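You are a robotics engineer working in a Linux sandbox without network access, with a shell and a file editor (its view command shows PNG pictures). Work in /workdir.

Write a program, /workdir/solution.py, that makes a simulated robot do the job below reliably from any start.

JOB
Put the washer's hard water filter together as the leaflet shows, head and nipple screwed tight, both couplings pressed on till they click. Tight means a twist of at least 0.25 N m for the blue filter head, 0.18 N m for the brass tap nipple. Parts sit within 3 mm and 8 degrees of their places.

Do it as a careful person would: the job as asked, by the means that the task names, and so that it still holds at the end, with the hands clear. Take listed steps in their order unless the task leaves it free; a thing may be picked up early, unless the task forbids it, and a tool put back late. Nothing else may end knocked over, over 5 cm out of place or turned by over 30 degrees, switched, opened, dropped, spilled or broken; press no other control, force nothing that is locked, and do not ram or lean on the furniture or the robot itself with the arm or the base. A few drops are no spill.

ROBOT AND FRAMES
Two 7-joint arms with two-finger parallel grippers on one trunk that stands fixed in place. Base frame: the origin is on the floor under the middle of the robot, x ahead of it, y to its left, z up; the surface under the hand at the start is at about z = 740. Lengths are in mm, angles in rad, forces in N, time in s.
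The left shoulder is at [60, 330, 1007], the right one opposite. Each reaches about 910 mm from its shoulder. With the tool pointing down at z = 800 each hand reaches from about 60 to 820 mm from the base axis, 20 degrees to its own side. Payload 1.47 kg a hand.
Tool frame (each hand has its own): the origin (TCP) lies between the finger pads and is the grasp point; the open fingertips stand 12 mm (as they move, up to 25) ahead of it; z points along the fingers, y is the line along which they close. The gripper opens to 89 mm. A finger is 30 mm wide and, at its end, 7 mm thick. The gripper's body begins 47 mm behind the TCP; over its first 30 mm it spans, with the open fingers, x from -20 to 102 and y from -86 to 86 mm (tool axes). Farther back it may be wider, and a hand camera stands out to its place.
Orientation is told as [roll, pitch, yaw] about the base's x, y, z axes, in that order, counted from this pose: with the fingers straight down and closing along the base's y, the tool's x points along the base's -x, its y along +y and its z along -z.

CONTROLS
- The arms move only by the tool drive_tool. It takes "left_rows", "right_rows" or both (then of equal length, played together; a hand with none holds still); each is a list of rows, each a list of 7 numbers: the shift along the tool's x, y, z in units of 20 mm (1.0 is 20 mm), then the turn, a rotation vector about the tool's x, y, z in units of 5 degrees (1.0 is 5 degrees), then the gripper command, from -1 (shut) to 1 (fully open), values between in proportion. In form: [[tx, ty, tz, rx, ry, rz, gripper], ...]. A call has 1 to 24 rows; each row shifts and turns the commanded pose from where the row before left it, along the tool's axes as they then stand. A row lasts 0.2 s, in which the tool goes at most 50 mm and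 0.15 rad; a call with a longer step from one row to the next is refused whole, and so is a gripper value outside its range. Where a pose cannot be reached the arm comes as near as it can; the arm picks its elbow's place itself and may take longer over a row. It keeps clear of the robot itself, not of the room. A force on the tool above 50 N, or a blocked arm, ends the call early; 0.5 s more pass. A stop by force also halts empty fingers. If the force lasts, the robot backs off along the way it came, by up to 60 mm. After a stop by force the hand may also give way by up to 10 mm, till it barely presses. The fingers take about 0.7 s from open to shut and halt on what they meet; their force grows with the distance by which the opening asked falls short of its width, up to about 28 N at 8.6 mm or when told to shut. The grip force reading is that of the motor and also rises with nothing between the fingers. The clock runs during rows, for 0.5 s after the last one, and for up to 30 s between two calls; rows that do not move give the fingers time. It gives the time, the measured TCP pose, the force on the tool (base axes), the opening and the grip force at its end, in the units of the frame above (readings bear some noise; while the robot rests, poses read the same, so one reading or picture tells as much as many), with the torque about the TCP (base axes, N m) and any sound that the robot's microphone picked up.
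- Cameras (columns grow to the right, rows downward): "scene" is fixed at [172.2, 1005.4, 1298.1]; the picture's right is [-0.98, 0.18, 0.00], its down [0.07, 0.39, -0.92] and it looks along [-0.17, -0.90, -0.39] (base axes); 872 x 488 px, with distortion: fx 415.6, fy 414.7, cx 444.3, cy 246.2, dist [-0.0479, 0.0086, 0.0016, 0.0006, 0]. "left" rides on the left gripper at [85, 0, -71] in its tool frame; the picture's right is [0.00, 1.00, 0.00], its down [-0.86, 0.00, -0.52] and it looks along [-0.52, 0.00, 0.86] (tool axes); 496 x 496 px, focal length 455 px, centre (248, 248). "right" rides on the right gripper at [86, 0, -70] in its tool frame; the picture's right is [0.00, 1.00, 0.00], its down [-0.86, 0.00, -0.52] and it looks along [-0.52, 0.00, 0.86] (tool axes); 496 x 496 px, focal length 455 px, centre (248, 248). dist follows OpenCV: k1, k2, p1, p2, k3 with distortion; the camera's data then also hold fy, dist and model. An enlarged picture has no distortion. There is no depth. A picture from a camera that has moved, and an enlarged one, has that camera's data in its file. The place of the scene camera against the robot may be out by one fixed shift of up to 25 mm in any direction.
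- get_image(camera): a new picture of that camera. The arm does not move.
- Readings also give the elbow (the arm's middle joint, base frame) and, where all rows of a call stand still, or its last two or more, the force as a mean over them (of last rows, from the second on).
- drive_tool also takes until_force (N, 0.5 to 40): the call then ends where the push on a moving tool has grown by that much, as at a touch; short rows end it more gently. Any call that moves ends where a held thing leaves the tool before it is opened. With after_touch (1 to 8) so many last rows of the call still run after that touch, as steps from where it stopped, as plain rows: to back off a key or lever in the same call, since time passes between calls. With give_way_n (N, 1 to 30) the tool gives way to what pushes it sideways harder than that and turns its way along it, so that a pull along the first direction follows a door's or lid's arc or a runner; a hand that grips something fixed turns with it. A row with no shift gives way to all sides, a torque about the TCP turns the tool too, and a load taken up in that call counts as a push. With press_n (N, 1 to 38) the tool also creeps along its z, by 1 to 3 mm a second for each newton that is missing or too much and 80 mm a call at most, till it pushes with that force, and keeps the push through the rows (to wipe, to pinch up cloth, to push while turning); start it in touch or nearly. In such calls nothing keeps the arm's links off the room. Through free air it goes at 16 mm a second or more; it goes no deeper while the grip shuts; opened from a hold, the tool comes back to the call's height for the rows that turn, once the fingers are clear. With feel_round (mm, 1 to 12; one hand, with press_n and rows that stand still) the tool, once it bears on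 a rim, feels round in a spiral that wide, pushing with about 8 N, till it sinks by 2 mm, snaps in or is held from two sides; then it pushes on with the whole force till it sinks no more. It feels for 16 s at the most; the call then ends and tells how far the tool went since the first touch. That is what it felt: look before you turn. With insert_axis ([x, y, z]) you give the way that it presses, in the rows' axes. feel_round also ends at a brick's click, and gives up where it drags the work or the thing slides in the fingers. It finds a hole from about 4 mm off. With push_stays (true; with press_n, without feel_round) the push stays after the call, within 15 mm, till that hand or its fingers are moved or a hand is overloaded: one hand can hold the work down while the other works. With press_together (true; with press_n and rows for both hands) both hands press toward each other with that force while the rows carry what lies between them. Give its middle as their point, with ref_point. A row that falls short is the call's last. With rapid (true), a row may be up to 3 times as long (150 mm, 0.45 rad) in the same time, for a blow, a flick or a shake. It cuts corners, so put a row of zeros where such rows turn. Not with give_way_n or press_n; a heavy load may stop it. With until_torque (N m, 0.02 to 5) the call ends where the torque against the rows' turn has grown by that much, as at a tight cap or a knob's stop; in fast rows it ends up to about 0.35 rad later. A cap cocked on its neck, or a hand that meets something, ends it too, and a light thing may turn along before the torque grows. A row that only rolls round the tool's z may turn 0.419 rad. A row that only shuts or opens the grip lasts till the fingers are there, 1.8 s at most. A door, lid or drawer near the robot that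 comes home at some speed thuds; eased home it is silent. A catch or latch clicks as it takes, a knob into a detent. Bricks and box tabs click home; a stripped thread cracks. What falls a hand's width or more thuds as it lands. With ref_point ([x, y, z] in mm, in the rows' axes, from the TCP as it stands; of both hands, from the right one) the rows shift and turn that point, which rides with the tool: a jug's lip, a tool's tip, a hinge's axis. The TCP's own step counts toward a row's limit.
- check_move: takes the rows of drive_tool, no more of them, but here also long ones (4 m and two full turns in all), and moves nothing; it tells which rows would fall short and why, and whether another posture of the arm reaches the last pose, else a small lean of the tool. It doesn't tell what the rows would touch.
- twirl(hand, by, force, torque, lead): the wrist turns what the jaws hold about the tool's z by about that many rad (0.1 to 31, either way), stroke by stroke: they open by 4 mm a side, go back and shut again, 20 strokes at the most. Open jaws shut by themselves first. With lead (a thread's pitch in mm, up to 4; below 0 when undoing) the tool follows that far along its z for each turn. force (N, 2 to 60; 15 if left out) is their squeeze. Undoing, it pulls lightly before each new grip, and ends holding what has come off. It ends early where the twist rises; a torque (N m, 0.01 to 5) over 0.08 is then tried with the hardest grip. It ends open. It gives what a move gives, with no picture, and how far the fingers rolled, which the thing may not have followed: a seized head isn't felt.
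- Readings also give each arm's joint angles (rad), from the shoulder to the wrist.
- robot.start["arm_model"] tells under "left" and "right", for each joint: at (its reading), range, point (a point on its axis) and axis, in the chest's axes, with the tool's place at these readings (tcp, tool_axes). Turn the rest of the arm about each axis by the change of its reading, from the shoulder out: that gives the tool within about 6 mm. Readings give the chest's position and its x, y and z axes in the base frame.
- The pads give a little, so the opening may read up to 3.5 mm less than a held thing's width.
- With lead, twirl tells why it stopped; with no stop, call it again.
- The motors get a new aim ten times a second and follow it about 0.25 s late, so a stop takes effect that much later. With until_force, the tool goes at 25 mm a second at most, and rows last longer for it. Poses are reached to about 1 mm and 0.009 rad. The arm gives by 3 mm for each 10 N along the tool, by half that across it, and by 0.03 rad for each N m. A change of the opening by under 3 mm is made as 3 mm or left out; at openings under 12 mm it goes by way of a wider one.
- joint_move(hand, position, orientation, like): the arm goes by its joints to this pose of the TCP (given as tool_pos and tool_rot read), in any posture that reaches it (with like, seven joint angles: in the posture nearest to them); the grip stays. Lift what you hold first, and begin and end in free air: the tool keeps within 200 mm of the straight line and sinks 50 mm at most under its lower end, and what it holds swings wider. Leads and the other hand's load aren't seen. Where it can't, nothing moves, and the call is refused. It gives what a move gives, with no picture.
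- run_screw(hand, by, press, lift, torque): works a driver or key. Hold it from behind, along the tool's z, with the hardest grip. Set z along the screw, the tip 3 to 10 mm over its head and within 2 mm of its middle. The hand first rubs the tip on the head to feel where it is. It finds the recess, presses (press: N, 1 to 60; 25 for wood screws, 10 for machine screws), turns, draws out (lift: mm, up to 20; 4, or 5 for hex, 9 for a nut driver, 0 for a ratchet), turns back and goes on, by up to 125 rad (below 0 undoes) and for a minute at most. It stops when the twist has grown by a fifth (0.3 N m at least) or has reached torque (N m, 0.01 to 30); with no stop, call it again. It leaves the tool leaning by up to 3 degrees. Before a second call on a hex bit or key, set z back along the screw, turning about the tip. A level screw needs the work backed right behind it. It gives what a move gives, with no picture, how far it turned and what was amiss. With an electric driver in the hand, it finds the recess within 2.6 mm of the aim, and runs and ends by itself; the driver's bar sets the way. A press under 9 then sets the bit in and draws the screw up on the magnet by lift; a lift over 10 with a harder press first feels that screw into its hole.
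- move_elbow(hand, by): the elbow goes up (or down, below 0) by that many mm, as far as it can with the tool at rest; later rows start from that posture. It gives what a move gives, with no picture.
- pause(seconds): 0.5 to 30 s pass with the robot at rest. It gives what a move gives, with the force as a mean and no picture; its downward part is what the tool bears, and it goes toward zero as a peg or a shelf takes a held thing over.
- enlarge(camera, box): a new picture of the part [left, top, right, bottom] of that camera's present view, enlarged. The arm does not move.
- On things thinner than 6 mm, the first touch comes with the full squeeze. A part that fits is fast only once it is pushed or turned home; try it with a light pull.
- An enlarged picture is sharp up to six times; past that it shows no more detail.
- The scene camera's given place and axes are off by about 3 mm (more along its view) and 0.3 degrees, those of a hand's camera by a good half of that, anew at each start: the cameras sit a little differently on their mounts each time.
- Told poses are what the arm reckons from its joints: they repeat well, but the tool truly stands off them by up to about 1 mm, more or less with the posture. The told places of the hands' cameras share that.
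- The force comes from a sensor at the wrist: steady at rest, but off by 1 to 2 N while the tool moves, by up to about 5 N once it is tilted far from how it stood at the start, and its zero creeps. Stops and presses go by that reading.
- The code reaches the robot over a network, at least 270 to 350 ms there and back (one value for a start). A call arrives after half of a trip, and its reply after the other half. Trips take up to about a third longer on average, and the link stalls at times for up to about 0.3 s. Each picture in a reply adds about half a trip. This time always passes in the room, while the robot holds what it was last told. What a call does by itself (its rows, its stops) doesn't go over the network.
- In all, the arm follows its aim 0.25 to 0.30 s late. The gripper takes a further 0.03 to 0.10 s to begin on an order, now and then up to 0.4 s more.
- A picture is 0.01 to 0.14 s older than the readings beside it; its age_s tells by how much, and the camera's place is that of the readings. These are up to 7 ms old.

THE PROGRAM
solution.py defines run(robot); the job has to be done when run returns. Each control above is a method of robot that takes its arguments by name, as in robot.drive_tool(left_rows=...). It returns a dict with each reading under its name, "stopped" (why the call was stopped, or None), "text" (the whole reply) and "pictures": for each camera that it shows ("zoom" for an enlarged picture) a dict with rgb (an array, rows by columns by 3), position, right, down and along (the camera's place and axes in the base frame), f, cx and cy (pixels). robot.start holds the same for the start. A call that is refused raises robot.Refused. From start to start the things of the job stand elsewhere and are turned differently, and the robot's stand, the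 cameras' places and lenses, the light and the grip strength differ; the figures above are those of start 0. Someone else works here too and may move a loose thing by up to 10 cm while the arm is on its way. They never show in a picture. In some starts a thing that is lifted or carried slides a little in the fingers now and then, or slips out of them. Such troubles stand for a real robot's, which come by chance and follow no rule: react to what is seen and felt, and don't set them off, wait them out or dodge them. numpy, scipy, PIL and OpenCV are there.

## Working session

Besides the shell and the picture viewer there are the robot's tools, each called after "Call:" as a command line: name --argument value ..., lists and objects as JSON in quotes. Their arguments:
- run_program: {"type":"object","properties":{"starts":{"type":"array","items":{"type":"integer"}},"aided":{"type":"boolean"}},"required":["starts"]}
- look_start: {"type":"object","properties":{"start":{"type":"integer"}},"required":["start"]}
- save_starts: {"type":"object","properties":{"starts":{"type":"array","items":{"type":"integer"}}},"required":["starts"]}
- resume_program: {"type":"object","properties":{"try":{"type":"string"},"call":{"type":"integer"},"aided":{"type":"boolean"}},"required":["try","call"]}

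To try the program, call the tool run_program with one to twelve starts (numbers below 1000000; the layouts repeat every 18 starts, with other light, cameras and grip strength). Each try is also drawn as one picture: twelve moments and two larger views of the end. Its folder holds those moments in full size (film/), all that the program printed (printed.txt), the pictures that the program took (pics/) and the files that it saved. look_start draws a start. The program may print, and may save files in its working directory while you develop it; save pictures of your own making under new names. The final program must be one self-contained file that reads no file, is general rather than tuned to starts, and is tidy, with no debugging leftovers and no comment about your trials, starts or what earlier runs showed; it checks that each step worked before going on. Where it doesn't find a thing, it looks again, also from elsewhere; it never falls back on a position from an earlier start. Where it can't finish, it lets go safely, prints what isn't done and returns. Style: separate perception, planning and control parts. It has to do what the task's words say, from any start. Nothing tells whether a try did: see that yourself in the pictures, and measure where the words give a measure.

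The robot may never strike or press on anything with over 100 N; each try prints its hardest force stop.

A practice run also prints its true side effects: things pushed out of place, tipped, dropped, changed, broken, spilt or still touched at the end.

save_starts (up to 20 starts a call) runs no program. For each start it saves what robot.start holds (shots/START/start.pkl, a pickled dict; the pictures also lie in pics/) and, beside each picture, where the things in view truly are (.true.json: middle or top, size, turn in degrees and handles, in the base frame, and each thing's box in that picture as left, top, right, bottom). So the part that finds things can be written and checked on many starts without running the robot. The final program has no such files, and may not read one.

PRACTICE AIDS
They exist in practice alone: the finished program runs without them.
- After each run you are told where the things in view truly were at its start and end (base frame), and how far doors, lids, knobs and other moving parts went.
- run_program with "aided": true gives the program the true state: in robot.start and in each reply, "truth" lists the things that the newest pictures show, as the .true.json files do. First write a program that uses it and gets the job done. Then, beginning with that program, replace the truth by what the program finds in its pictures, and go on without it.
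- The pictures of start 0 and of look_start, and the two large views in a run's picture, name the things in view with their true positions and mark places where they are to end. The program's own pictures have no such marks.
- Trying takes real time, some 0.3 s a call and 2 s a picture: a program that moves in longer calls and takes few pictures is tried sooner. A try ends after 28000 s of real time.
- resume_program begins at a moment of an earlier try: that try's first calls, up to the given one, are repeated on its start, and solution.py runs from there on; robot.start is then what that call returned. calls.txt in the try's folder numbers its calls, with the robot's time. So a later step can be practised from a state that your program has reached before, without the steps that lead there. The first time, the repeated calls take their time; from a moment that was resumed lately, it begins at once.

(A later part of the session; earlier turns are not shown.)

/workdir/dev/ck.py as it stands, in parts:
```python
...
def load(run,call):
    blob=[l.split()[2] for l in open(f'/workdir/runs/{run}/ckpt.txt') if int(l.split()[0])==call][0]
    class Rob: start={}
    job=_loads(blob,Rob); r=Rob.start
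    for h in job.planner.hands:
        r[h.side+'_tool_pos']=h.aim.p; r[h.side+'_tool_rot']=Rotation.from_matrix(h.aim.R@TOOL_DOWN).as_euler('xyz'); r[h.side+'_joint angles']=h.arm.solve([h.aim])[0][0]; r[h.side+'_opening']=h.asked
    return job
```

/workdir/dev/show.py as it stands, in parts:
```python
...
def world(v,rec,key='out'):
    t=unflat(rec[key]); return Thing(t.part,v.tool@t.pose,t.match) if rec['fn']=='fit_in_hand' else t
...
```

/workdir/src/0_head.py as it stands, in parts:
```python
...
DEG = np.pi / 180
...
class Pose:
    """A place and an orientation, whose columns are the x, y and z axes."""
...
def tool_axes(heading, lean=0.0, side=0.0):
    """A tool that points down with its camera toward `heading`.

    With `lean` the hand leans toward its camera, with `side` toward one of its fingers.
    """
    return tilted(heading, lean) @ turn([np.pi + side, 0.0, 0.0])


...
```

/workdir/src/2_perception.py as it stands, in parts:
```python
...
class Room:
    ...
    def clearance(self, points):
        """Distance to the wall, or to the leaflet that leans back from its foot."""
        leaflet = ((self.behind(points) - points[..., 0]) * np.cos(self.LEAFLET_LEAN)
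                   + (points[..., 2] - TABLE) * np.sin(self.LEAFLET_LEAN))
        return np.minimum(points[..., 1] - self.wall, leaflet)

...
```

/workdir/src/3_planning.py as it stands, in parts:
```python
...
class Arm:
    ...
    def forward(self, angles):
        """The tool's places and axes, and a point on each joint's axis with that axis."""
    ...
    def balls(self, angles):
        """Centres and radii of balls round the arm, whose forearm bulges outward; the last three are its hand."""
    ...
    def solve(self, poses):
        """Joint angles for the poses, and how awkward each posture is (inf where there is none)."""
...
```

```bash
cd /workdir; ls runs/063_start333; grep -n "^36[0-8]\|^ *36[0-8]" runs/063_start333/calls.txt | cut -c1-400; cat dev/ck.py; cat dev/resume.sh; cat dev/build.sh
```

```text
calls.txt
ckpt.txt
film
film.png
fits.pkl
log.txt
pics
printed.txt
solution.py
360:360 870.5 s joint_move
361:361 872.3 s joint_move
362:362 873.7 s joint_move
363:363 876.0 s joint_move
364:364 877.8 s joint_move
365:365 882.0 s drive_tool
366:366 885.2 s joint_move
367:367 886.5 s joint_move
368:368 888.9 s joint_move
"""load a checkpoint offline: job = load(run, call)"""
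import pickle,glob,os,sys
os.chdir('/tmp')
for f in sorted(glob.glob('/workdir/src/[0-5]_*.py')): exec(compile(open(f).read(),f,'exec'))
exec(open('/workdir/dev/trace.py').read())
def load(run,call):
    blob=[l.split()[2] for l in open(f'/workdir/runs/{run}/ckpt.txt') if int(l.split()[0])==call][0]
    class Rob: start={}
    job=_loads(blob,Rob); r=Rob.start
    for h in job.planner.hands:
        r[h.side+'_tool_pos']=h.aim.p; r[h.side+'_tool_rot']=Rotation.from_matrix(h.aim.R@TOOL_DOWN).as_euler('xyz'); r[h.side+'_joint angles']=h.arm.solve([h.aim])[0][0]; r[h.side+'_opening']=h.asked
    return job
#!/bin/bash
# resume.sh run call [tries] [experiment.py]
cd /workdir; dev/build.sh ${3:-3} >/dev/null
awk -v n=$2 '$1==n{b=$3} END{if(b=="")exit 1; print "_BLOB = \"" b "\"; _N0 = " n}' runs/$1/ckpt.txt >> solution.py || echo NO CHECKPOINT
[ -n "$4" ] && cat $4 >> solution.py; wc -c solution.py
#!/bin/bash
# usage: build.sh [tries]  (no argument: the clean program)
cd /workdir; cat src/[0-5]_*.py > solution.py
if [ -n "$1" ]; then cat dev/trace.py >> solution.py; echo "_TRIES = $1" >> solution.py; fi
python3 -c "import ast,sys; ast.parse(open('/workdir/solution.py').read())" && wc -l solution.py
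```

```bash
cd /workdir; ls runs/063_start333/film; ls runs/063_start333/pics | tail -20; cut -d' ' -f1,2 runs/063_start333/ckpt.txt | tr '\n' ';'; echo; cat dev/trace.py | cut -c1-250
```

```text
00_0s.png
01_37s.png
02_76s.png
03_115s.png
04_162s.png
05_230s.png
06_326s.png
07_459s.png
08_661s.png
09_808s.png
10_949s.png
11_1085s.png
497_zoom.json
497_zoom.png
498_zoom.json
498_zoom.png
506_zoom.json
506_zoom.png
507_zoom.json
507_zoom.png
508_zoom.json
508_zoom.png
517_zoom.json
517_zoom.png
518_zoom.json
518_zoom.png
519_zoom.json
519_zoom.png
530_zoom.json
530_zoom.png
531_zoom.json
531_zoom.png
28 fit;57 seat;72 fit;89 seat;103 fit;111 seat;125 fit;133 seat;147 fit;154 seat;167 fit;176 fit;181 fit;208 seat;221 screw;248 fit;256 seat;289 fit;311 seat;323 screw;350 fit;367 fit;393 seat;408 fit;428 seat;


# ---------------- dev trace ----------------
import pickle as _pk, time as _tm, traceback as _tb, json as _js
np.set_printoptions(precision=1, suppress=True, linewidth=200)
_L = open("log.txt", "w"); _S = {"n": 0, "pic": 0, "truth": {}, "fits": [], "depth": 0, "clock": 0}
_TN = {'steel strainer': STRAINER, 'white pleated cartridge': WHITE_CARTRIDGE, 'green divider': DIVIDER, 'orange descaler cartridge': ORANGE_CARTRIDGE, 'black sealing ring': RING, 'blue filter head': HEAD, 'red screen washer': WASHER, 'brass tap nipp
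def _log(*a):
    print(f"{_S['n']:4d} {_S['clock']:6.1f}", *a, file=_L, flush=True)
_call = Link.call
def _traced(self, control, **k):
    try:
        r = _call(self, control, **k)
    except Trouble as e:
        _log("REFUSED", control, k.get("hand"), np.array(k.get("position", 0)), np.array(k.get("orientation", 0)) / DEG, np.array(k.get("like", 0)), str(e)[24:]); raise
    _S["n"] += 1; _S["clock"] = r.get("clock", _S["clock"])
    if control in ("get_image", "enlarge"):
        _S["pic"] += 1
        t = r.get("truth") or []
        t = t["things"] if isinstance(t, dict) else t
        _S["truth"] = {_TN[x["name"]]: x for x in t if x["name"] in _TN}
        return r
    side = k.get("hand") or ("left" if "left_rows" in k else "right")
    extra = [l for l in r["text"].split("\n") if l and not l.startswith(("left_", "right_", "chest", "clock", "head pan", "left joints", "right joints"))]
    rows = k.get(side + "_rows"); R = Rotation.from_euler("xyz", r[side + "_tool_rot"]).as_matrix() @ TOOL_DOWN
    what = f"rows{len(rows)} g{(rows[-1][6] + 1) * 44.5:.0f}" + "".join(f" {a[6]}{v:.2g}" for a, v in k.items() if a.startswith("until")) if rows else control[:5]
    dq = f" dq{np.abs(np.array(k['like']) - r[side + '_joint angles']).max():.2f}" if "like" in k else ""
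    _log("   ", side[0].upper(), what, r[side + "_tool_pos"], f"h{heading_of(R[:, 0]) / DEG:.0f} l{angle_between(-R[:, 2], UP) / DEG:.0f}{dq}", "F", r[side + "_wrist_force"], "T", r[side + "_wrist_torque"], "o", r[side + "_opening"], " | ".join(e[:18
    return r
Link.call = _traced
_vinit = View.__init__
def _vi(self, picture, lens, tool, opening, focus):
    self.rec = dict(pic=_S["pic"], mount=(lens.mount.p, lens.mount.R), cast=lens.cast, error=lens.error, calibrated=lens.calibrated, opening=opening, focus=focus, covers=None)
    self.truth = _S["truth"]; _vinit(self, picture, lens, tool, opening, focus); self.rec["covers"] = []; self.rec["shift"] = camera_pose(picture).p - self.told.p; self.rec["resid"] = (lens.offsets[-1], turn_between(tool.R, self.tool.R), tool.R)
View.__init__ = _vi
_vc = View.cover
def _cover(self, points, margin=0.0):
    if self.rec["covers"] is not None: self.rec["covers"].append((points, margin))
    _vc(self, points, margin)
View.cover = _cover
def _flat(t): return (t.part.name, t.pose.p, t.pose.R, t.match)
def _wrapfit(name):
    f = globals()[name]
    def g(view, thing, *a):
        _S["depth"] += 1
        try: out = f(view, thing, *a)
        finally: _S["depth"] -= 1
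        if _S["depth"]: return out
        w, b = out, thing
        if name == "fit_in_hand": w, b = (Thing(t.part, view.tool @ t.pose) for t in (out, thing))
        part = BOWL if out.part in (FLANGE, SPIGOT, ROD) else out.part
        t = view.truth.get(part); note = ""
        if t:
            c = np.array(t["centre"], float); m = w.middle
            if part is BOWL:
                c = c + (36 if out.part is SPIGOT else -20) * level(t["yaw"] * DEG); c[2] = m[2]
            note = f"err {m - c} true tilt {t['tilt']}" + (f" yaw {t['yaw']}" if part is BOWL else "")
        _log(f"  {name} p{view.rec['pic']} {out.part.name} m{out.match:.2f} at {w.middle} tilt {w.tilt / DEG:.1f} h{w.heading / DEG:.0f} moved {w.middle - b.middle}", note)
        _S["fits"].append(dict(view.rec, fn=name, thing=_flat(thing), args=() if name == "identify" else a, out=_flat(out), truth=t))
        return out
    globals()[name] = g
for _n in ("identify", "recheck", "fit_landmark", "fit_in_hand", "fit_height", "fit_ring"): _wrapfit(_n)
def _show(x):
    if isinstance(x, Step): return x.part.name
    if isinstance(x, Part): return x.name
    if isinstance(x, Hand): return x.side
    if isinstance(x, Thing): return f"{x.part.name}@{x.middle} t{x.tilt / DEG:.0f} h{x.heading / DEG:.0f}"
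    if isinstance(x, Grasp): return f"{x.hand.side} {x.load.part.name} cost {x.cost:.1f}"
    return ""
def _wrapm(cls, name):
    f = getattr(cls, name)
    def g(self, *a):
        _log(f"{name.upper()}", *map(_show, a))
        try: return f(self, *a)
        except Trouble as e:
            if not getattr(e, "told", 0): _log("TROUBLE", type(e).__name__, e); e.told = 1
            raise
    setattr(cls, name, g)
for _c, _ns in ((Job, "fit station_bowl make_room"), (Worker, "take set_down seat screw steady_bowl make_safe press_again tamp smooth_down take_off"), (Scout, "survey inspect")):
    for _n in _ns.split(): _wrapm(_c, _n)
_cal = Lens.calibrate
def _calib(self, s):
    r = _cal(self, s); _log("CALIBRATED", f"{r:.2f}", self.error[:3], self.error[3:] * 1000); return r
Lens.calibrate = _calib
# checkpoints
import io as _io, base64 as _b64, zlib as _zl
def _named():
    d = {k: v for k, v in globals().items() if isinstance(v, (Part, Step)) or (isinstance(v, type) and v.__module__ == Job.__module__)}
    d.update({f"step{i}": s for i, s in enumerate(LEAFLET)}); return d
def _dumps(job):
    ids = {id(v): k for k, v in _named().items()}; ids[id(job.planner.hands[0].link.robot)] = "robot"; ids[id(job.planner.hands[0].link.reading)] = "reading"
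    ids[id(job.world.room.cells)] = "cells"; ids[id(job.world.room.colours)] = "colours"
    class P(_pk.Pickler):
        def persistent_id(self, o): return ids.get(id(o))
    f = _io.BytesIO(); P(f).dump(job); return _b64.b64encode(_zl.compress(f.getvalue())).decode()
def _loads(blob, robot):
    d = dict(_named(), robot=robot, reading=robot.start, cells=Room().cells, colours=[])
    class U(_pk.Unpickler):
        def persistent_load(self, k): return d[k]
    return U(_io.BytesIO(_zl.decompress(_b64.b64decode(blob)))).load()
def _ckpt(cls, name):
    f = getattr(cls, name)
    def g(self, *a):
        if _S.get("job"): open("ckpt.txt", "a").write(f"{_S['n']} {name} {_dumps(_S['job'])}\n")
        return f(self, *a)
    setattr(cls, name, g)
for _c, _n in ((Job, "fit"), (Worker, "seat"), (Worker, "screw")): _ckpt(_c, _n)
_pi = Scout.peer_in
def _peer(self, step):
    out = _pi(self, step); t = _S["truth"].get(step.part); _log("PEER", step.part.name, out, t and (t["centre"], t["tilt"])); return out
Scout.peer_in = _peer
_sr = shows_ribs
def shows_ribs(view, strainer):
    pixels = np.round(view.project(strainer.pose.apply(Solid.around(15.0, 2.8, np.arange(0, 360, 4) * DEG)))).astype(int)
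    _log(f"  ribs p{view.rec['pic']} {np.percentile(np.abs(np.diff(view.tone[..., 1][tuple(np.clip(pixels, 0, len(view.tone) - 1).T[::-1])])), 70):.2f}"); return _sr(view, strainer)
_ps = paint_share
def paint_share(v, p, k):
    r = _ps(v, p, k); _S["depth"] or _log(f"  paint p{v.rec['pic']} {PAINTS[k]} {r:.2f}"); return r
_BLOB = None; _EXP = None
def run(robot):
    if _BLOB:
        job = _loads(_BLOB, robot); globals()["_RESUMED"] = 1; Scout.survey = lambda self: None; _S["n"] = _N0; job.__dict__.setdefault("fetches", Counter())
    else: job = _MAKE(robot) if "_MAKE" in globals() else Job(robot)
    job.TRIES = _TRIES; _S["job"] = None
    try:
        if _EXP: _EXP(job)
        else:
            _S["job"] = job
            job.run()
    except Exception:
        _log("CRASH", _tb.format_exc()); print(_tb.format_exc()[-900:])
    r = job.world.room
    _log("END", len(job.done), f"cpu {_tm.process_time():.0f}")
    _pk.dump(dict(fits=_S["fits"], room=(r.near, r.wall, r.back, r.clutter)), open("fits.pkl", "wb"))
```

View /workdir/runs/063_start333/film.png

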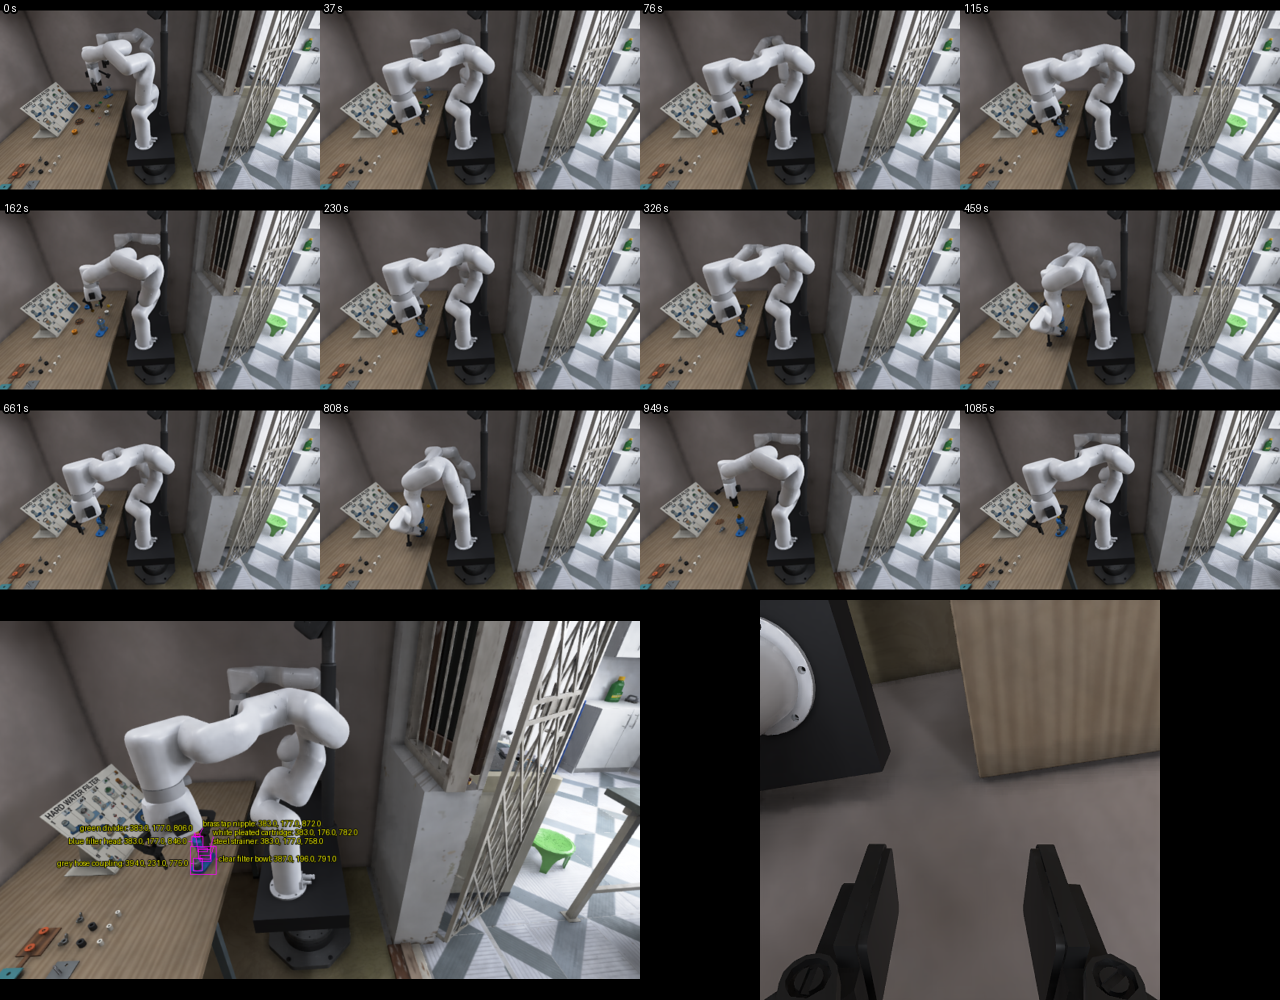

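```bash
cd /workdir; sed -n 400,800p src/4_control.py
```

```text
    def _close_in(self, hand, pose, width, part):
        """From the standoff, come in along the fingers and grip."""
        hand.slide(backed_off(pose, STANDOFF - 15))
        barred = hand.feel(pose, 5.0, 5.0) and np.linalg.norm(hand.pose.p - pose.p) > 2
        if barred or not hand.close_on(width):
            self.planner.dead_ends.append((hand, pose))
            raise Trouble(f"the fingers {'met something on their way to' if barred else 'missed'} the {part.name}")

    def _grope(self, hand, pose, part):
        """From the standoff, come in as far as there is room and grip whatever width the part offers."""
        hand.slide(backed_off(pose, STANDOFF - 15))
        if hand.feel(pose, 20.0):
            hand.slide(backed_off(hand.pose, 0.7 + finger_reach() - finger_reach(hand.opening)))
        hand.open_to(NARROWEST)
        if hand.slack:
            self.planner.dead_ends.append((hand, pose))
            raise Trouble(f"the fingers missed the {part.name}")

    @staticmethod
    def _adjusted(grasp, believed, seen):
        """The grasp's pose for the thing as it was last seen. A perched one shows only how far it is to the side."""
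        shift, swivel = seen.middle - believed.middle, wrap(seen.heading - believed.heading)
        if grasp.rough and level_distance(seen.middle, believed.middle) < PARALLAX:
            return grasp.pose.shifted(shift @ grasp.pose.R[:, 1] * grasp.pose.R[:, 1])
        if np.linalg.norm(shift) > 9 or max(abs(swivel), abs(seen.tilt - believed.tilt)) > 10 * DEG:
            raise Replan
        if seen.part is BOWL:
            return seen.pose @ grasp.load.pose.inverse()
        return Pose(at_height(seen.middle, believed.middle[2]), tilted(swivel)) @ grasp.pose.shifted(-believed.middle)

    def take(self, grasp):
        """Make the grasp, after a close look, and lift the thing a little."""
        hand, part = grasp.hand, grasp.load.part
        believed = self.world.things[part]
        hand.open_to(min(hand.asked, grasp.opening))
        self.mover.travel(hand, backed_off(grasp.pose))
        hand.open_to(grasp.opening)
        try:
            seen = self.scout.confirm(hand, part, PARALLAX if grasp.rough else STEADY)
        except Trouble:
            self.planner.dead_ends.append((hand, grasp.pose))  # something may hide the part from here
            raise
        pose = self._adjusted(grasp, believed, seen)
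        if grasp.rough:
            self._grope(hand, pose, part)
        else:
            self._close_in(hand, pose, grasp.width, part)
        if part is RING and seen.raised and self.world.rest is None:
            self.world.rest = seen.middle
        short = hand.pose.inverse().apply(pose.p) * [part is not RING, 0, 1]
        hand.load = replace(grasp.load, pose=grasp.load.pose.shifted(short))
        if part is not BOWL:
            self.world.forget(part)
        hand.slide(hand.aim.shifted(UP * 28), 10.0)

    def set_down(self, hand, goal, leeway=np.inf):
        """Lower the load till it touches, which it may do too soon by the leeway, and let go."""
        pose = goal.pose @ hand.load.pose.inverse()
        self.mover.travel(hand, pose.shifted(UP * 28))
        hand.feel(pose.shifted(-UP * 6), 12.0)
        if hand.pose.p[2] > pose.p[2] + leeway:
            self.world.uneven += [(*post[:2], post[2] + 20, TABLE) for post in self.world.posts_of(goal)]
            raise Trouble(f"the {goal.part.name} met something where it was to stand")
        part, width = hand.load.part, hand.opening
        self.world.things[part] = come_to_rest(goal)
        hand.let_go(width + (10 if part is RING else 18))
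        hand.withdraw()

    def move(self, grasp, goals_for):
        """Take a thing and set it down at the best of the goals."""
        part = grasp.load.part
        leeway = 4.0 if part is BOWL and not self.world.things[BOWL].propped else 15.0
        self.take(grasp)
        if part is not BOWL and not grasp.rough:
            self.scout.sight_load(grasp.hand)
        self.set_down(grasp.hand, self.planner.landing(grasp.hand, goals_for), leeway)

    def _line_up(self, hand, step):
        """Wait over the seat, measure seat and load, and give the pose that puts one on the other."""
        for _ in range(3):
            poses, costs = self.planner.seatings(hand, step, hand.load, hand.opening)
            costs += [0.3 * np.linalg.norm(turn_between(hand.pose.R, pose.R)) for pose in poses]
            self.mover.travel(hand, cheapest(poses, costs, f"fit the {step.part.name}").shifted(HOVER * UP))
            self.scout.sight_landmark(hand, step.part)
            self.scout.sight_load(hand)
            axis = hand.pose.R @ hand.load.pose.z
            if angle_between(axis, UP) < 8 * DEG:
                axes = turn(np.cross(axis, UP) / np.sinc(angle_between(axis, UP) / np.pi)) @ hand.pose.R
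                return Pose(self.world.seat(step.part, step.mouth).pose.p - axes @ hand.load.pose.p, axes)
        raise Trouble(f"the {step.part.name} does not hang straight")

    @staticmethod
    def _lift_off(hand, unladen, height):
        """Lift the held part off its seat and tell whether it came; if the bowl hangs on, that is set down again."""
        hand.slide(hand.aim.shifted(UP * 7), 3.0)
        if hand.weigh() > unladen + 0.55 * BOWL_WEIGHT:
            hand.feel(hand.aim.shifted(-UP * 14), 99.0)
            return False
        hand.slide(hand.aim.shifted(UP * (height - hand.load_height)), 10.0)
        return True

    @staticmethod
    def _push(step, tries):
        """How hard to lower a part: a push on the rim would tip the washer; a tipped one takes a push to flatten."""
        if step.pitch:
            return TOUCH if tries < 2 else PROD
        return TOUCH if step.part is WASHER else NUDGE

    def _lower_in(self, hand, step):
        """Lower the held part into its seat, trying places round about if it meets the rim."""
        depth = step.mouth - step.lodged
        for tries, offset in enumerate(self.SEARCH - [0.0 if step.clicks else SIGHT_BIAS, 0.0]):
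            mouth = self._line_up(hand, step)
            unladen = hand.weigh()
            if hand.trim(mouth.shifted(mouth.R[:, :2] @ offset + 5 * UP)):
                hand.feel(hand.aim.shifted(-UP * (5 + depth + 2)), 99.0, self._push(step, tries))
            sunk = hand.load_height < step.lodged + 0.5 * depth + 0.2
            if sunk or not self._lift_off(hand, unladen, step.mouth + HOVER):
                return
        raise Trouble(f"the {step.part.name} does not go into its seat")

    def _hook_on(self, hand, step):
        """Hook the ring's far side over the neck, draw it snug so that the held side is clear, and tip that down."""
        mouth = self._line_up(hand, step)
        middle = mouth.apply(hand.load.pose.p)
        far = unit(at_height(middle - mouth.apply(UP * finger_reach(RING.width)), 0.0))
        hook = middle + RING_BORE * far

        def hooked(tilt, out, up):
            return Pose(hook + out * far + up * UP, turn(np.cross(UP, far) * tilt * DEG)) @ mouth.shifted(-hook)

        if not hand.trim(hooked(12, 4.0, 6.0)):
            raise Trouble("the sealing ring met something over the neck")
        hand.feel(hooked(12, 4.0, -3.0), 99.0)
        hand.slide(hooked(12, -SNUG, -3.0), 1.5)
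        hand.follow([hooked(tilt, -SNUG, -3.0 - (12 - tilt) / 7) for tilt in range(11, 1, -1)], until_force=TOUCH)

    def _press_home(self, hand, step):
        """Press the held coupling down and ease off, till it clicks.

        The arm gives, so it aims below the seat; the bowl may slide a little under the push.
        """
        start, clicks = hand.pose, hand.link.clicks
        depth = hand.aim.p[2] - (hand.load_height - step.home + 17)
        for _ in range(3):
            hand.follow(hand.line(hand.aim, Pose(at_height(hand.aim.p, depth), hand.aim.R), 1.2), until_force=PRESS)
            hand.slide(hand.pose)
            if hand.link.clicks > clicks:
                self.world.fast.add(step.part)
                break
        self.world.shift_bowl(hand.pose.p - start.p)

    @staticmethod
    def _leave(hand):
        hand.let_go(hand.opening + 12)
        hand.withdraw()

    def seat(self, hand, step):
        """Put the held part on its seat, press it home if it is a coupling, and let go."""
        if step.part is RING:
            self._hook_on(hand, step)
        else:
            self._lower_in(hand, step)
        if step.clicks:
            self._press_home(hand, step)
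        elif step.drops_in:
            hand.slide(hand.pose.shifted(0.4 * UP))
        self.world.fitted[step.part] = step.lodged if step.pitch else step.home
        self._leave(hand)

    def _take_on_seat(self, grasp):
        hand = grasp.hand
        hand.open_to(grasp.width + 12)
        self.mover.travel(hand, backed_off(grasp.pose))
        unladen = hand.weigh()
        self._close_in(hand, grasp.pose, grasp.width, grasp.load.part)
        hand.load = grasp.load
        return hand, unladen

    def press_again(self, step, seen):
        """Take hold of a coupling on its seat and press it home."""
        hand, _ = self._take_on_seat(self.planner.grasp_on_seat(step, seen))
        self._press_home(hand, step)
        self._leave(hand)

    def take_off(self, step, seen):
        """Lift a part that sits askew off its seat and set it down on the table."""
        hand, unladen = self._take_on_seat(self.planner.grasp_on_seat(step, seen))
        if not self._lift_off(hand, unladen, step.mouth + 40):
            self._leave(hand)
            return
        del self.world.fitted[step.part]
        self.world.fast.discard(step.part)
        self.scout.sight_load(hand)
        self.set_down(hand, self.planner.put_aside(hand))

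    def _reach_down(self, height, opening, along=np.zeros(3)):
        """Lower the fingertips over the filter to this height, pushing down what is in their way."""
        hand, pose = self.planner.fingertips_at(self.world.seat(ROD, height).pose.p, opening, along)
        self.scout.calibrate(hand)
        hand.open_to(opening)
        self.mover.travel(hand, backed_off(pose))
        with suppress(Hidden):
            self.scout.sight_landmark(hand)
        if hand.trim(backed_off(fingers_at(self.world.seat(ROD, height).pose.p, pose.R, opening), 20.0)):
            hand.feel(backed_off(hand.aim, -20.0), 99.0, NUDGE)
        return hand

    def tamp(self, step):
        """Push a part that sticks out of its hollow down to the rim."""
        self._reach_down(step.mouth + 1, 13.0).withdraw()

    def smooth_down(self, step, ring):
        """With a finger on either side of the neck, push a ring that is wedged aslant down to its flange."""
        self._reach_down(step.home + RING.shape.height + 1, 2 * NECK_RADIUS + 3, level(ring.heading)).withdraw()

    def steady_bowl(self):
        """Pinch the base with the left hand."""
        hand = self.left
        pose = self.planner.hold_pose(self.world.things[BOWL].pose)
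        if not np.isfinite(self.planner.rate_landings(hand, [pose], HOLD_OPENING, [BOWL])[0]):
            raise Trouble("no way to hold the base")
        hand.open_to(HOLD_OPENING)
        self.mover.travel(hand, backed_off(pose))
        self._close_in(hand, self.planner.hold_pose(self.scout.confirm(hand, BOWL).pose), 2 * BASE_HALF_WIDTH, BOWL)
        hand.steadying = True

    def free_bowl(self):
        self.left.open_to(HOLD_OPENING)
        self.left.steadying = False
        self.left.withdraw()

    def screw(self, step):
        """With the base held, turn the part down its thread till it is tight."""
        hand, part = self.right, step.part

        def grip_point(height):
            return self.world.seat(part, height + part.tips + finger_reach(part.width)).pose.p

        self.steady_bowl()
        height = self.world.fitted[part]
        hand.open_to(part.width + 12)
        start = self.planner.screwing_grip(hand, grip_point(height))
        self.mover.travel(hand, backed_off(start))
        self.scout.sight_landmark(hand)
        self._close_in(hand, Pose(grip_point(height), start.R), part.width, part)
        for _ in range(6):
            if hand.twirl(step.twist, step.pitch):
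                self.world.fast.add(part)
                break
            height = max(height - step.pitch * 8.0 / (2 * np.pi), step.home)
            hand.slide(Pose(grip_point(height), tool_axes(heading_of(hand.pose.R[:, 0]))))
        self.world.fitted[part] = step.home
        hand.open_to(part.width + 12)
        hand.withdraw()
        self.mover.park(hand)
        self.free_bowl()

    def make_safe(self):
        """After a mishap: get the hands away from things, and put down what they still hold."""
        for hand in (self.right, self.left):
            if hand.load:
                load, slack, hand.load = hand.load, hand.slack, None
                self.world.last_seen[load.part] = hand.pose.p
                if slack:
                    hand.open_to(0)
                if hand.opening > 3:
                    hand.load = load
                elif load.part is BOWL:
                    self.world.forget(BOWL)
            elif hand.pose.p[2] < TABLE + 220:
                hand.open_to(hand.opening + 12)
            hand.steadying = False
            if hand.pose.p[2] < TABLE + 220:
                hand.feel(backed_off(hand.aim, 55), 0.0, 15.0)
        self.unload()

    def unload(self):
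        for hand in (self.right, self.left):
            if hand.load:
                self.scout.locate(BOWL)
                self.set_down(hand, self.planner.put_aside(hand))
```

```bash
cd /workdir; grep -n "class Room" -A95 src/2_perception.py | cut -c1-140; cat > /tmp/t333.py <<'E'
exec(open('/workdir/dev/ck.py').read())
job=load('063_start333',350)
r=job.world.room; print(r.near,r.wall,r.back,r.clutter)
h=job.planner.hands[1]
for p in ([365.8,-204.3,817.5],[401,-162.4,769.5],[401,-162.4,835],[401,-162.4,875],[401,-162.4,925],[402,-160,943],[401,-162.4,985],[378.4,-183.9,895.6],[379,-183,910]):
    pose=Pose(np.array(p,float),tool_axes(48*DEG,-50*DEG))
    a,c=h.arm.solve([pose]); cen,rad=h.arm.balls(a)
    g=r.clearance(cen)[0]-rad
    pts=h.arm.forward(a)[2][0]
    print(p,a[0].round(2),c.round(1),'elbow',pts[3],'wrist',pts[5],'gap',g.min().round(1),g.argmin(),cen[0,g.argmin()])
E
python3 /tmp/t333.py
```

```text
494:class Room:
495-    """The table as the pictures show it: its near edge, the wall at its right and what stands on it."""
496-
497-    CELL = 5.0
498-    XS, YS = np.arange(150, 1000, CELL), np.arange(-750, 460, CELL)
499-    LEAFLET_LEAN = 33 * DEG
500-
501-    def __init__(self):
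502-        self.cells = np.stack(np.broadcast_arrays(self.XS[:, None], self.YS, TABLE), -1)
503-        self.colours = []
504-        self.near, self.wall, self.doubt = 250.0, -490.0, 90.0
505-        self.back = np.full(len(self.YS), 2000.0)
506-        self.clutter = []
507-
508-    def add(self, view):
509-        pixels = view.project(self.cells).astype(np.float32)
510-        colour = cv2.remap(cv2.blur(view.rgb, (3, 3)), pixels[..., 0], pixels[..., 1], cv2.INTER_LINEAR)
511-        self.colours.append(np.where(view.shows(self.cells)[..., None], colour, np.nan))
512-
513-    @staticmethod
514-    def _rise(places, layers, within):
515-        """Where, along the first axis of the layers, the values rise most."""
516-        steps = np.ma.masked_invalid(np.concatenate([layer[3:] - layer[:-3] for layer in layers], 1))
517-        rises = np.ma.median(steps, axis=1).filled(0.0) * (steps.count(1) > 20)
518-        middles = (places[3:] + places[:-3]) / 2
519-        return float(middles[np.argmax(np.convolve(rises, np.ones(3), "same") * within(middles))])
520-
521-    def measure(self, things):
522-        """Work out the bounds; every thing that was found lies inside them."""
523-        places = np.array([thing.middle[:2] for thing in things])
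524-        self.doubt = 5.0
525-        light = [np.log(colour[:, self.YS > -450, 0] + 5) for colour in self.colours]
526-        self.near = self._rise(self.XS, light, lambda x: x < places[:, 0].min() - 15)
527-        warmth = [np.log((colour[..., 1] + 5) / (colour[..., 2] + 5))[self.XS > self.near + 20].T
528-                  for colour in self.colours]
529-        self.wall = self._rise(self.YS, warmth, lambda y: y < places[:, 1].min() - 15)
530-        wood = np.max([paint_maps(np.nan_to_num(colour))[WOOD] for colour in self.colours], 0)
531-        seen = np.any([np.isfinite(colour[..., 0]) for colour in self.colours], 0)
532-        apart = np.linalg.norm(self.cells[:, :, None, :2] - places, axis=-1).min(-1)
533-        other = (wood < 0.35) & seen & (apart > 45) & (self.XS[:, None] > self.near + 25) & (self.YS > self.wall + 30)
534-        solid = ndimage.binary_closing(other, np.ones((3, 3))) | ~seen
535-        large = other & ndimage.binary_opening(solid, np.ones((14, 14)))
536-        large = ndimage.binary_opening(large, np.ones((3, 14)))
537-        self.back = ndimage.minimum_filter1d(np.where(large, self.XS[:, None], 2000.0).min(0), 13)
538-        small = ndimage.binary_opening(other & (apart > 110) & (self.XS[:, None] < self.back - 20), np.ones((3, 3)))
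539-        self.clutter = [(*self.cells[box].mean((0, 1))[:2], self.CELL * np.hypot(*small[box].shape) / 2, TABLE + 40)
540-                        for box in ndimage.find_objects(ndimage.label(small)[0])]
541-
542-    def behind(self, points):
543-        return np.interp(points[..., 1], self.YS, self.back)
544-
545-    def clearance(self, points):
546-        """Distance to the wall, or to the leaflet that leans back from its foot."""
547-        leaflet = ((self.behind(points) - points[..., 0]) * np.cos(self.LEAFLET_LEAN)
548-                   + (points[..., 2] - TABLE) * np.sin(self.LEAFLET_LEAN))
549-        return np.minimum(points[..., 1] - self.wall, leaflet)
550-
551-    def holds(self, point):
552-        """Whether a part may lie here."""
553-        return self.inset(point) > -self.doubt and point[0] < min(self.behind(point) - 8, 830) and point[1] < 400
554-
555-    def inset(self, points):
556-        """How far inside the table's bounds the points lie."""
557-        x, y = points[..., 0], points[..., 1]
558-        return np.minimum.reduce([x - self.near, y - self.wall, self.behind(points) - x])
559-
560-
282.5 -492.5 [2000. 2000. 2000. 2000. 2000. 2000. 2000. 2000. 2000. 2000. 2000. 2000. 2000. 2000. 2000. 2000. 2000. 2000. 2000. 2000. 2000. 2000. 2000. 2000. 2000. 2000. 2000. 2000. 2000. 2000. 2000. 2000. 2000.
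 2000. 2000. 2000. 2000. 2000. 2000. 2000. 2000. 2000. 2000. 2000. 2000. 2000. 2000. 2000. 2000. 2000. 2000. 2000. 2000. 2000. 2000. 2000. 2000. 2000. 2000. 2000. 2000. 2000. 2000. 2000. 2000. 2000.
 2000. 2000. 2000. 2000. 2000. 2000. 2000. 2000. 2000. 2000. 2000. 2000. 2000. 2000. 2000. 2000. 2000. 2000. 2000. 2000. 2000. 2000. 2000. 2000. 2000. 2000. 2000. 2000. 2000. 2000. 2000. 2000. 2000.
 2000. 2000. 2000. 2000. 2000. 2000. 2000. 2000. 2000.  705.  705.  705.  705.  705.  705.  705.  705.  705.  705.  705.  705.  705.  705.  705.  705.  705.  705.  705.  705.  705.  705.  705.  705.
  705.  705.  705.  705.  705.  705.  705.  705.  705.  705.  705.  705.  705.  705.  705.  705.  705.  705.  705.  705.  705.  705.  705.  705.  705.  705.  705.  705.  705.  705.  705.  705.  705.
  705.  705.  705.  705.  705.  705.  705.  705.  705.  705.  705.  705.  705.  705.  705.  705.  705.  705.  705.  705.  705.  705.  705.  705.  705.  705.  705.  705.  705.  705.  705.  705.  705.
  705.  705.  705.  705.  705.  705.  710.  740.  790.  915.  915.  915.  915.  915. 2000. 2000. 2000. 2000. 2000. 2000. 2000. 2000. 2000. 2000. 2000. 2000. 2000. 2000. 2000. 2000. 2000. 2000. 2000.
 2000. 2000. 2000. 2000. 2000. 2000. 2000. 2000. 2000. 2000. 2000.] []
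[365.8, -204.3, 817.5] [ 0.2 -0.3  0.   3.   2.1  0.6 -2.6] [7.2] elbow [  29.  -337.2 1303. ] wrist [ 241.4 -288.7 1027.5] gap 19.1 4 [  45.  -407.4 1303. ]
[401, -162.4, 769.5] [ 0.3  0.1  0.   2.8  2.5  0.7 -2.9] [4.5] elbow [ 134.8 -306.4 1294.1] wrist [ 293.6 -256.   985. ] gap 51.5 4 [ 156.6 -375.  1294.1]
[401, -162.4, 835] [ 0.4 -0.2  0.   2.8  2.3  0.5 -2.6] [6.2] elbow [  55.3 -331.9 1304.6] wrist [ 274.8 -246.1 1044.3] gap 27.6 4 [  81.6 -398.9 1304.6]
[401, -162.4, 875] [ 0.4 -0.3  0.   2.8  2.1  0.4 -2.4] [7.8] elbow [  11.9 -351.6 1300. ] wrist [ 258.2 -241.3 1075.2] gap 9.2 4 [  41.4 -417.3 1300. ]
[401, -162.4, 925] [ 0.5 -0.6  0.   2.9  1.7  0.3 -1.9] [inf] elbow [ -35.8 -378.6 1284.7] wrist [ 232.8 -242.5 1103.9] gap -16.3 4 [  -3.2 -442.8 1284.7]
[402, -160, 943] [ 0.5 -0.6  0.   2.9  1.5  0.3 -1.8] [inf] elbow [ -48.8 -386.6 1278.3] wrist [ 225.7 -243.9 1112.1] gap -24.0 4 [ -15.5 -450.5 1278.3]
[401, -162.4, 985] [ 0.4 -0.7  0.   2.9  1.1  0.3 -1.4] [8.1] elbow [ -85.4 -396.8 1258.1] wrist [ 212.6 -260.  1132.3] gap -35.7 4 [ -55.3 -462.2 1258.1]
[378.4, -183.9, 895.6] [ 0.4 -0.6  0.   3.   1.8  0.3 -2.1] [9.9] elbow [ -48.3 -376.4 1280.5] wrist [ 218.7 -262.2 1082.9] gap -16.1 4 [ -19.9 -442.6 1280.5]
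[379, -183, 910] [ 0.4 -0.6  0.   3.   1.7  0.3 -1.9] [10.1] elbow [ -62.3 -384.3 1273. ] wrist [ 211.5 -262.9 1089.7] gap -23.6 4 [ -33.1 -450.1 1273. ]<string>:100: DeprecationWarning: Pickle, copy, and deepcopy support will be removed from itertools in Python 3.14.
```

```bash
cd /workdir; cat runs/063_start327/printed.txt | head -14; grep -n "TROUBLE\|FIT\|TAKE\|SET_DOWN\|MAKE_\|PEER\|identify\|recheck\|fit_in" runs/063_start327/log.txt | sed -n 12,130p | cut -c1-170
```

```text
Trying again: the steel strainer is not on its seat.
Trying again: the steel strainer is not where it was.
Trying again: no way to get at the steel strainer.
Trying again: the steel strainer is not where it was.
Trying again: the steel strainer is not where it was.
Trying again: the steel strainer is not where it was.
Trying again: the fingers missed the steel strainer.
Trying again: the fingers missed the steel strainer.
Trying again: the steel strainer is not where it was.
Trying again: no way to get at the steel strainer.
The filter is put together.
18:  19   40.1   identify p14 filter bowl m0.77 at [ 448.2 -191.6  791. ] tilt 0.0 h178 moved [-0.6  0.2 -0. ] 
19:  20   40.1   identify p15 tap nipple m0.71 at [ 615.1 -213.   754. ] tilt 89.7 h176 moved [ 0.4  0.2 -0. ] 
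20:  21   40.1   identify p16 screen washer m0.82 at [ 475.2 -271.8  747. ] tilt 0.0 h-0 moved [-0.4  0.  -0. ] 
21:  22   40.1   identify p17 grey coupling m0.52 at [ 585.  -359.7  752. ] tilt 99.9 h-96 moved [0.1 0.3 0. ] 
22:  23   40.1   identify p18 yellow coupling m0.78 at [ 438.2 -382.8  751.9] tilt 99.4 h111 moved [ 4.5  3.3 -0. ] 
23:  24   40.1   identify p19 white cartridge m0.54 at [ 478.8 -195.4  758.5] tilt 90.2 h74 moved [-13.3  11.3   6.5] 
26:  28   58.3   identify p21 grey coupling m0.64 at [ 585.1 -362.4  752. ] tilt 100.0 h-95 moved [-1.1  0.2  0. ] 
28:  30   65.7 FIT steel strainer
30:  30   65.7 TAKE right filter bowl cost 8.6
33:  33   78.6   recheck p23 filter bowl m0.72 at [ 448.6 -190.4  791. ] tilt 0.0 h179 moved [ 0.4  1.2 -0. ] 
38:  37   87.7 SET_DOWN right filter bowl@[ 400. -200.  791.] t0 h55 
46:  45  110.0   recheck p24 filter bowl m0.64 at [ 401.2 -199.   791. ] tilt 0.0 h56 moved [ 1.2  1.  -0. ] 
55:  52  120.3 TAKE right steel strainer cost 1.4
58:  55  125.2   recheck p29 steel strainer m0.66 at [ 596.3 -159.8  746. ] tilt 0.0 h-0 moved [ 1.8 -1.  -0. ] 
66:  62  136.3   fit_in_hand p31 steel strainer m0.32 at [ 397.5 -201.3  909.7] tilt 0.2 h-4 moved [ 0.3 -1.3  0. ] 
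77:  72  153.4 PEER steel strainer (np.False_, False) None
79:  75  157.4   identify p35 steel strainer m0.54 at [ 751.2 -152.2  772.7] tilt 51.9 h24 moved [-8.6  0.9  9.5] 
85:  83  179.0   identify p38 steel strainer m0.47 at [ 769.8 -154.6  753.4] tilt 134.6 h-170 moved [-5.4  3.4  2.1] 
87:  86  186.8   identify p40 steel strainer m0.50 at [ 743.  -493.9  759.7] tilt 69.4 h-91 moved [3.9 0.8 3.9] 
89:  88  194.5 TROUBLE Trouble the steel strainer is not on its seat
90:  88  194.5 MAKE_SAFE
91:  88  194.5 FIT steel strainer
93:  88  194.5 TAKE right steel strainer cost 18.8
96:  91  202.1   recheck p42 steel strainer m0.35 at [ 764.5 -139.3  754.9] tilt 89.2 h-153 moved [ 13.3  12.9 -17.8] 
97:  91  202.1 TROUBLE Trouble the steel strainer is not where it was
98:  91  202.1 MAKE_SAFE
101:  93  207.7 FIT steel strainer
102:  93  207.7 MAKE_ROOM steel strainer
105:  97  213.5   identify p44 filter head m0.78 at [401.9 -81.8 755.5] tilt 0.0 h-0 moved [29.  -9.  -3.8] 
106:  98  213.5   identify p45 filter head m0.32 at [ 424.5 -153.5  755.5] tilt 0.0 h0 moved [ -4.1 -29.4  -1.1] 
111: 104  230.1   identify p47 steel strainer m0.47 at [ 767.  -142.3  751.9] tilt 134.7 h-155 moved [-3.6  0.   2. ] 
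112: 105  230.1   identify p48 steel strainer m0.47 at [ 780.  -183.7  753.7] tilt 134.6 h-170 moved [-1.6 -7.8  2.3] 
113: 106  230.1   identify p49 steel strainer m0.44 at [ 386.6 -213.7  756.4] tilt 74.5 h1 moved [11.9 16.3 -1.7] 
115: 109  242.5   identify p51 steel strainer m0.51 at [ 734.4 -494.1  759.7] tilt 68.3 h-90 moved [-20.7   1.6   5.8] 
116: 110  242.5   identify p52 steel strainer m0.45 at [ 300.3 -493.1  762.3] tilt 73.6 h-89 moved [1.2 2.9 3. ] 
119: 112  252.7 TROUBLE NoWay no way to get at the steel strainer
120: 112  252.7 MAKE_SAFE
121: 112  252.7 FIT steel strainer
124: 116  261.2   identify p55 filter head m0.32 at [ 424.9 -153.   755.5] tilt 0.0 h-0 moved [ -2.2 -29.2  -0.6] 
128: 121  273.4   identify p57 steel strainer m0.48 at [ 780.3 -185.8  753.8] tilt 134.4 h-170 moved [-2.5 -5.8  1.8] 
129: 122  273.4   identify p58 steel strainer m0.46 at [ 386.5 -214.4  756. ] tilt 73.9 h1 moved [11.6 16.1 -2.1] 
130: 123  273.4   identify p59 steel strainer m0.73 at [430.2 150.2 746. ] tilt 180.0 h0 moved [-4.9 -5.3  0. ] 
132: 123  273.4 TAKE left steel strainer cost 13.2
137: 128  296.4   recheck p60 steel strainer m0.41 at [423.8 153.9 746. ] tilt 180.0 h0 moved [-6.4  3.8 -0. ] 
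138: 128  296.4 TROUBLE Trouble the steel strainer is not where it was
139: 128  296.4 MAKE_SAFE
142: 130  302.2 FIT steel strainer
145: 134  310.7   identify p62 steel strainer m0.85 at [427.7 138.5 746. ] tilt 180.0 h-0 moved [ 0.1  0.2 -0. ] 
147: 134  310.7 TAKE right steel strainer cost 13.4
151: 138  323.7   recheck p63 steel strainer m0.48 at [413.7 153.4 746. ] tilt 180.0 h-0 moved [-14.1  14.8  -0. ] 
152: 138  323.7 TROUBLE Trouble the steel strainer is not where it was
153: 138  323.7 MAKE_SAFE
156: 140  329.7 FIT steel strainer
157: 140  329.7 MAKE_ROOM steel strainer
160: 144  335.6   identify p65 steel strainer m0.85 at [427.6 139.6 746. ] tilt 180.0 h0 moved [0.3 0.5 0. ] 
162: 144  335.6 TAKE left steel strainer cost 13.5
165: 147  344.7   recheck p66 steel strainer m0.66 at [422.5 143.8 774. ] tilt 74.2 h71 moved [-5.2  4.3 28. ] 
166: 147  344.7 TROUBLE Replan 
167: 147  344.7 TAKE right steel strainer cost 3.1
171: 151  353.5   recheck p67 steel strainer m0.73 at [422.4 142.7 773.4] tilt 67.7 h70 moved [-0.  -1.2 -0.5] 
176: 155  364.9 SET_DOWN right steel strainer@[440.  180.  759.9] t74 h120 
181: 159  372.9 TAKE right steel strainer cost 0.4
184: 162  378.8   recheck p68 steel strainer m0.58 at [435.  179.  745.2] tilt 158.4 h1 moved [-14.8  16.   -0.8] 
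185: 162  378.8 TROUBLE Replan 
186: 162  378.8 TAKE right steel strainer cost 1.4
189: 165  383.1   recheck p69 steel strainer m0.62 at [431.4 176.7 746. ] tilt 180.0 h0 moved [-3.6 -2.3  0.8] 
194: 169  394.5 SET_DOWN right steel strainer@[ 560.  -100.   748.9] t158 h-90 
200: 174  406.5 TAKE right steel strainer cost 0.4
203: 177  413.1   recheck p70 steel strainer m0.02 at [559.1 -71.  746. ] tilt 0.0 h-0 moved [-0.9 -9.9  0. ] 
204: 177  413.1 TROUBLE Trouble the steel strainer is not where it was
205: 177  413.1 MAKE_SAFE
208: 179  418.8 FIT steel strainer
211: 183  423.7   identify p72 steel strainer m0.84 at [ 570.4 -111.1  746. ] tilt 180.0 h0 moved [ 0.7 -0.3  0. ] 
213: 183  423.7 TAKE right steel strainer cost 12.5
216: 186  437.2   recheck p73 steel strainer m0.53 at [ 571.5 -115.2  746. ] tilt 180.0 h-0 moved [ 1.1 -4.1 -0. ] 
221: 191  446.6   fit_in_hand p74 steel strainer m0.29 at [ 570.5 -114.1  773.4] tilt 179.9 h135 moved [-0.4  0.4  0. ] 
222: 191  446.6 SET_DOWN right steel strainer@[ 560.  -100.   759.9] t74 h-60 
241: 200  470.2 TAKE right steel strainer cost 0.5
244: 203  475.1   recheck p75 steel strainer m0.58 at [558.6 -94.3 753.7] tilt 138.3 h153 moved [  8.4 -11.2   7.7] 
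245: 203  475.1 TROUBLE Replan 
246: 203  475.1 TAKE right steel strainer cost 2.2
249: 206  479.6   recheck p76 steel strainer m0.51 at [565.6 -87.9 749.1] tilt 140.2 h61 moved [ 7.   6.4 -4.7] 
254: 210  488.2 TROUBLE Trouble the fingers missed the steel strainer
255: 210  488.2 MAKE_SAFE
258: 212  493.6 FIT steel strainer
260: 212  493.6 TAKE right steel strainer cost 1.6
263: 215  498.8   recheck p77 steel strainer m0.40 at [554.7 -93.6 751. ] tilt 94.0 h-33 moved [-10.9  -5.7   2. ] 
268: 219  506.7 TROUBLE Trouble the fingers missed the steel strainer
269: 219  506.7 MAKE_SAFE
272: 221  511.2 FIT steel strainer
273: 221  511.2 MAKE_ROOM steel strainer
275: 221  511.2 TAKE right steel strainer cost 1.7
278: 224  519.8   recheck p78 steel strainer m0.18 at [562.4 -89.9 755. ] tilt 89.8 h-39 moved [7.7 3.7 3.9] 
279: 224  519.8 TROUBLE Trouble the steel strainer is not where it was
280: 224  519.8 MAKE_SAFE
283: 226  525.5 FIT steel strainer
286: 230  528.7   identify p80 white cartridge m0.71 at [570.4 -96.8 758.4] tilt 90.4 h140 moved [-8.8  3.4  6.5] 
287: 231  528.7   identify p81 white cartridge m0.41 at [ 387.2 -210.4  758.5] tilt 89.9 h148 moved [ 18.2 -27.2   0.6] 
291: 236  543.9   identify p83 white cartridge m0.67 at [568.1 -95.8 758.4] tilt 90.6 h141 moved [-16.   10.9  12.4] 
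292: 237  543.9   identify p84 filter head m0.34 at [ 422.  -155.5  755.5] tilt 0.0 h0 moved [ 29.  -15.1  -1. ] 
296: 242  559.2   identify p86 white cartridge m0.66 at [570.5 -97.2 758.4] tilt 90.5 h140 moved [-11.4   5.8   6.7] 
297: 243  559.2   identify p87 steel strainer m0.47 at [ 770.8 -157.1  753.2] tilt 134.6 h-170 moved [-1.2 -8.1  1.2] 
298: 244  559.2   identify p88 steel strainer m0.43 at [ 386.2 -214.2  757.1] tilt 74.6 h1 moved [11.4 15.5 -1.2] 
300: 247  572.2   identify p90 steel strainer m0.47 at [ 556.  -493.5  759.8] tilt 68.8 h-90 moved [-1.4 -0.2  1. ] 
301: 248  572.2   identify p91 steel strainer m0.44 at [ 305.3 -492.4  760.6] tilt 68.6 h-90 moved [-7.5  0.3  0.3] 
303: 251  582.7   identify p93 white cartridge m0.80 at [570.2 -97.2 758.5] tilt 90.1 h140 moved [-1.5 -1.3 12.5] 
304: 252  582.7   identify p94 steel strainer m0.49 at [ 645.7 -492.1  758.7] tilt 63.5 h-90 moved [ 2.5 -0.8 -0.5] 
305: 253  582.7   identify p95 steel strainer m0.33 at [ 396.2 -493.1  755.4] tilt 116.2 h90 moved [ 0.1  0.3 -0.1] 
307: 256  595.7   identify p97 white cartridge m0.77 at [569.7 -96.8 758.4] tilt 90.3 h140 moved [-5.7  5.5  7.1] 
308: 257  595.7   identify p98 yellow coupling m0.62 at [ 435.6 -384.7  751.9] tilt 99.4 h113 moved [-0.3 -9.2  3.1] 
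310: 260  609.7   identify p100 yellow coupling m0.71 at [ 437.8 -384.   752. ] tilt 100.1 h112 moved [ 1.6 -3.1 -1.1] 
311: 261  609.7   identify p101 grey coupling m0.56 at [ 586. -360.  752.] tilt 101.4 h-93 moved [ 6.5 -4.9  6. ] 
312: 262  609.7   identify p102 steel strainer m0.43 at [ 326.7 -487.3  756.8] tilt 113.3 h89 moved [-7.3  0.1 -0.2] 
314: 265  620.3   identify p104 white cartridge m0.67 at [570.2 -97.  758.4] tilt 90.7 h140 moved [-0.1 -1.2 12.4] 
315: 266  620.3   identify p105 steel strainer m0.57 at [ 392.8 -208.5  745.4] tilt 135.4 h-121 moved [ 12.2  21.1 -14.9] 
317: 266  620.3 TROUBLE NoWay no way to get at the steel strainer
318: 266  620.3 MAKE_SAFE
319: 266  620.3 FIT steel strainer
321: 269  628.6   identify p107 white cartridge m0.57 at [570.7 -96.9 758.4] tilt 90.2 h140 moved [-8.2 -6.2 -4.3] 
```

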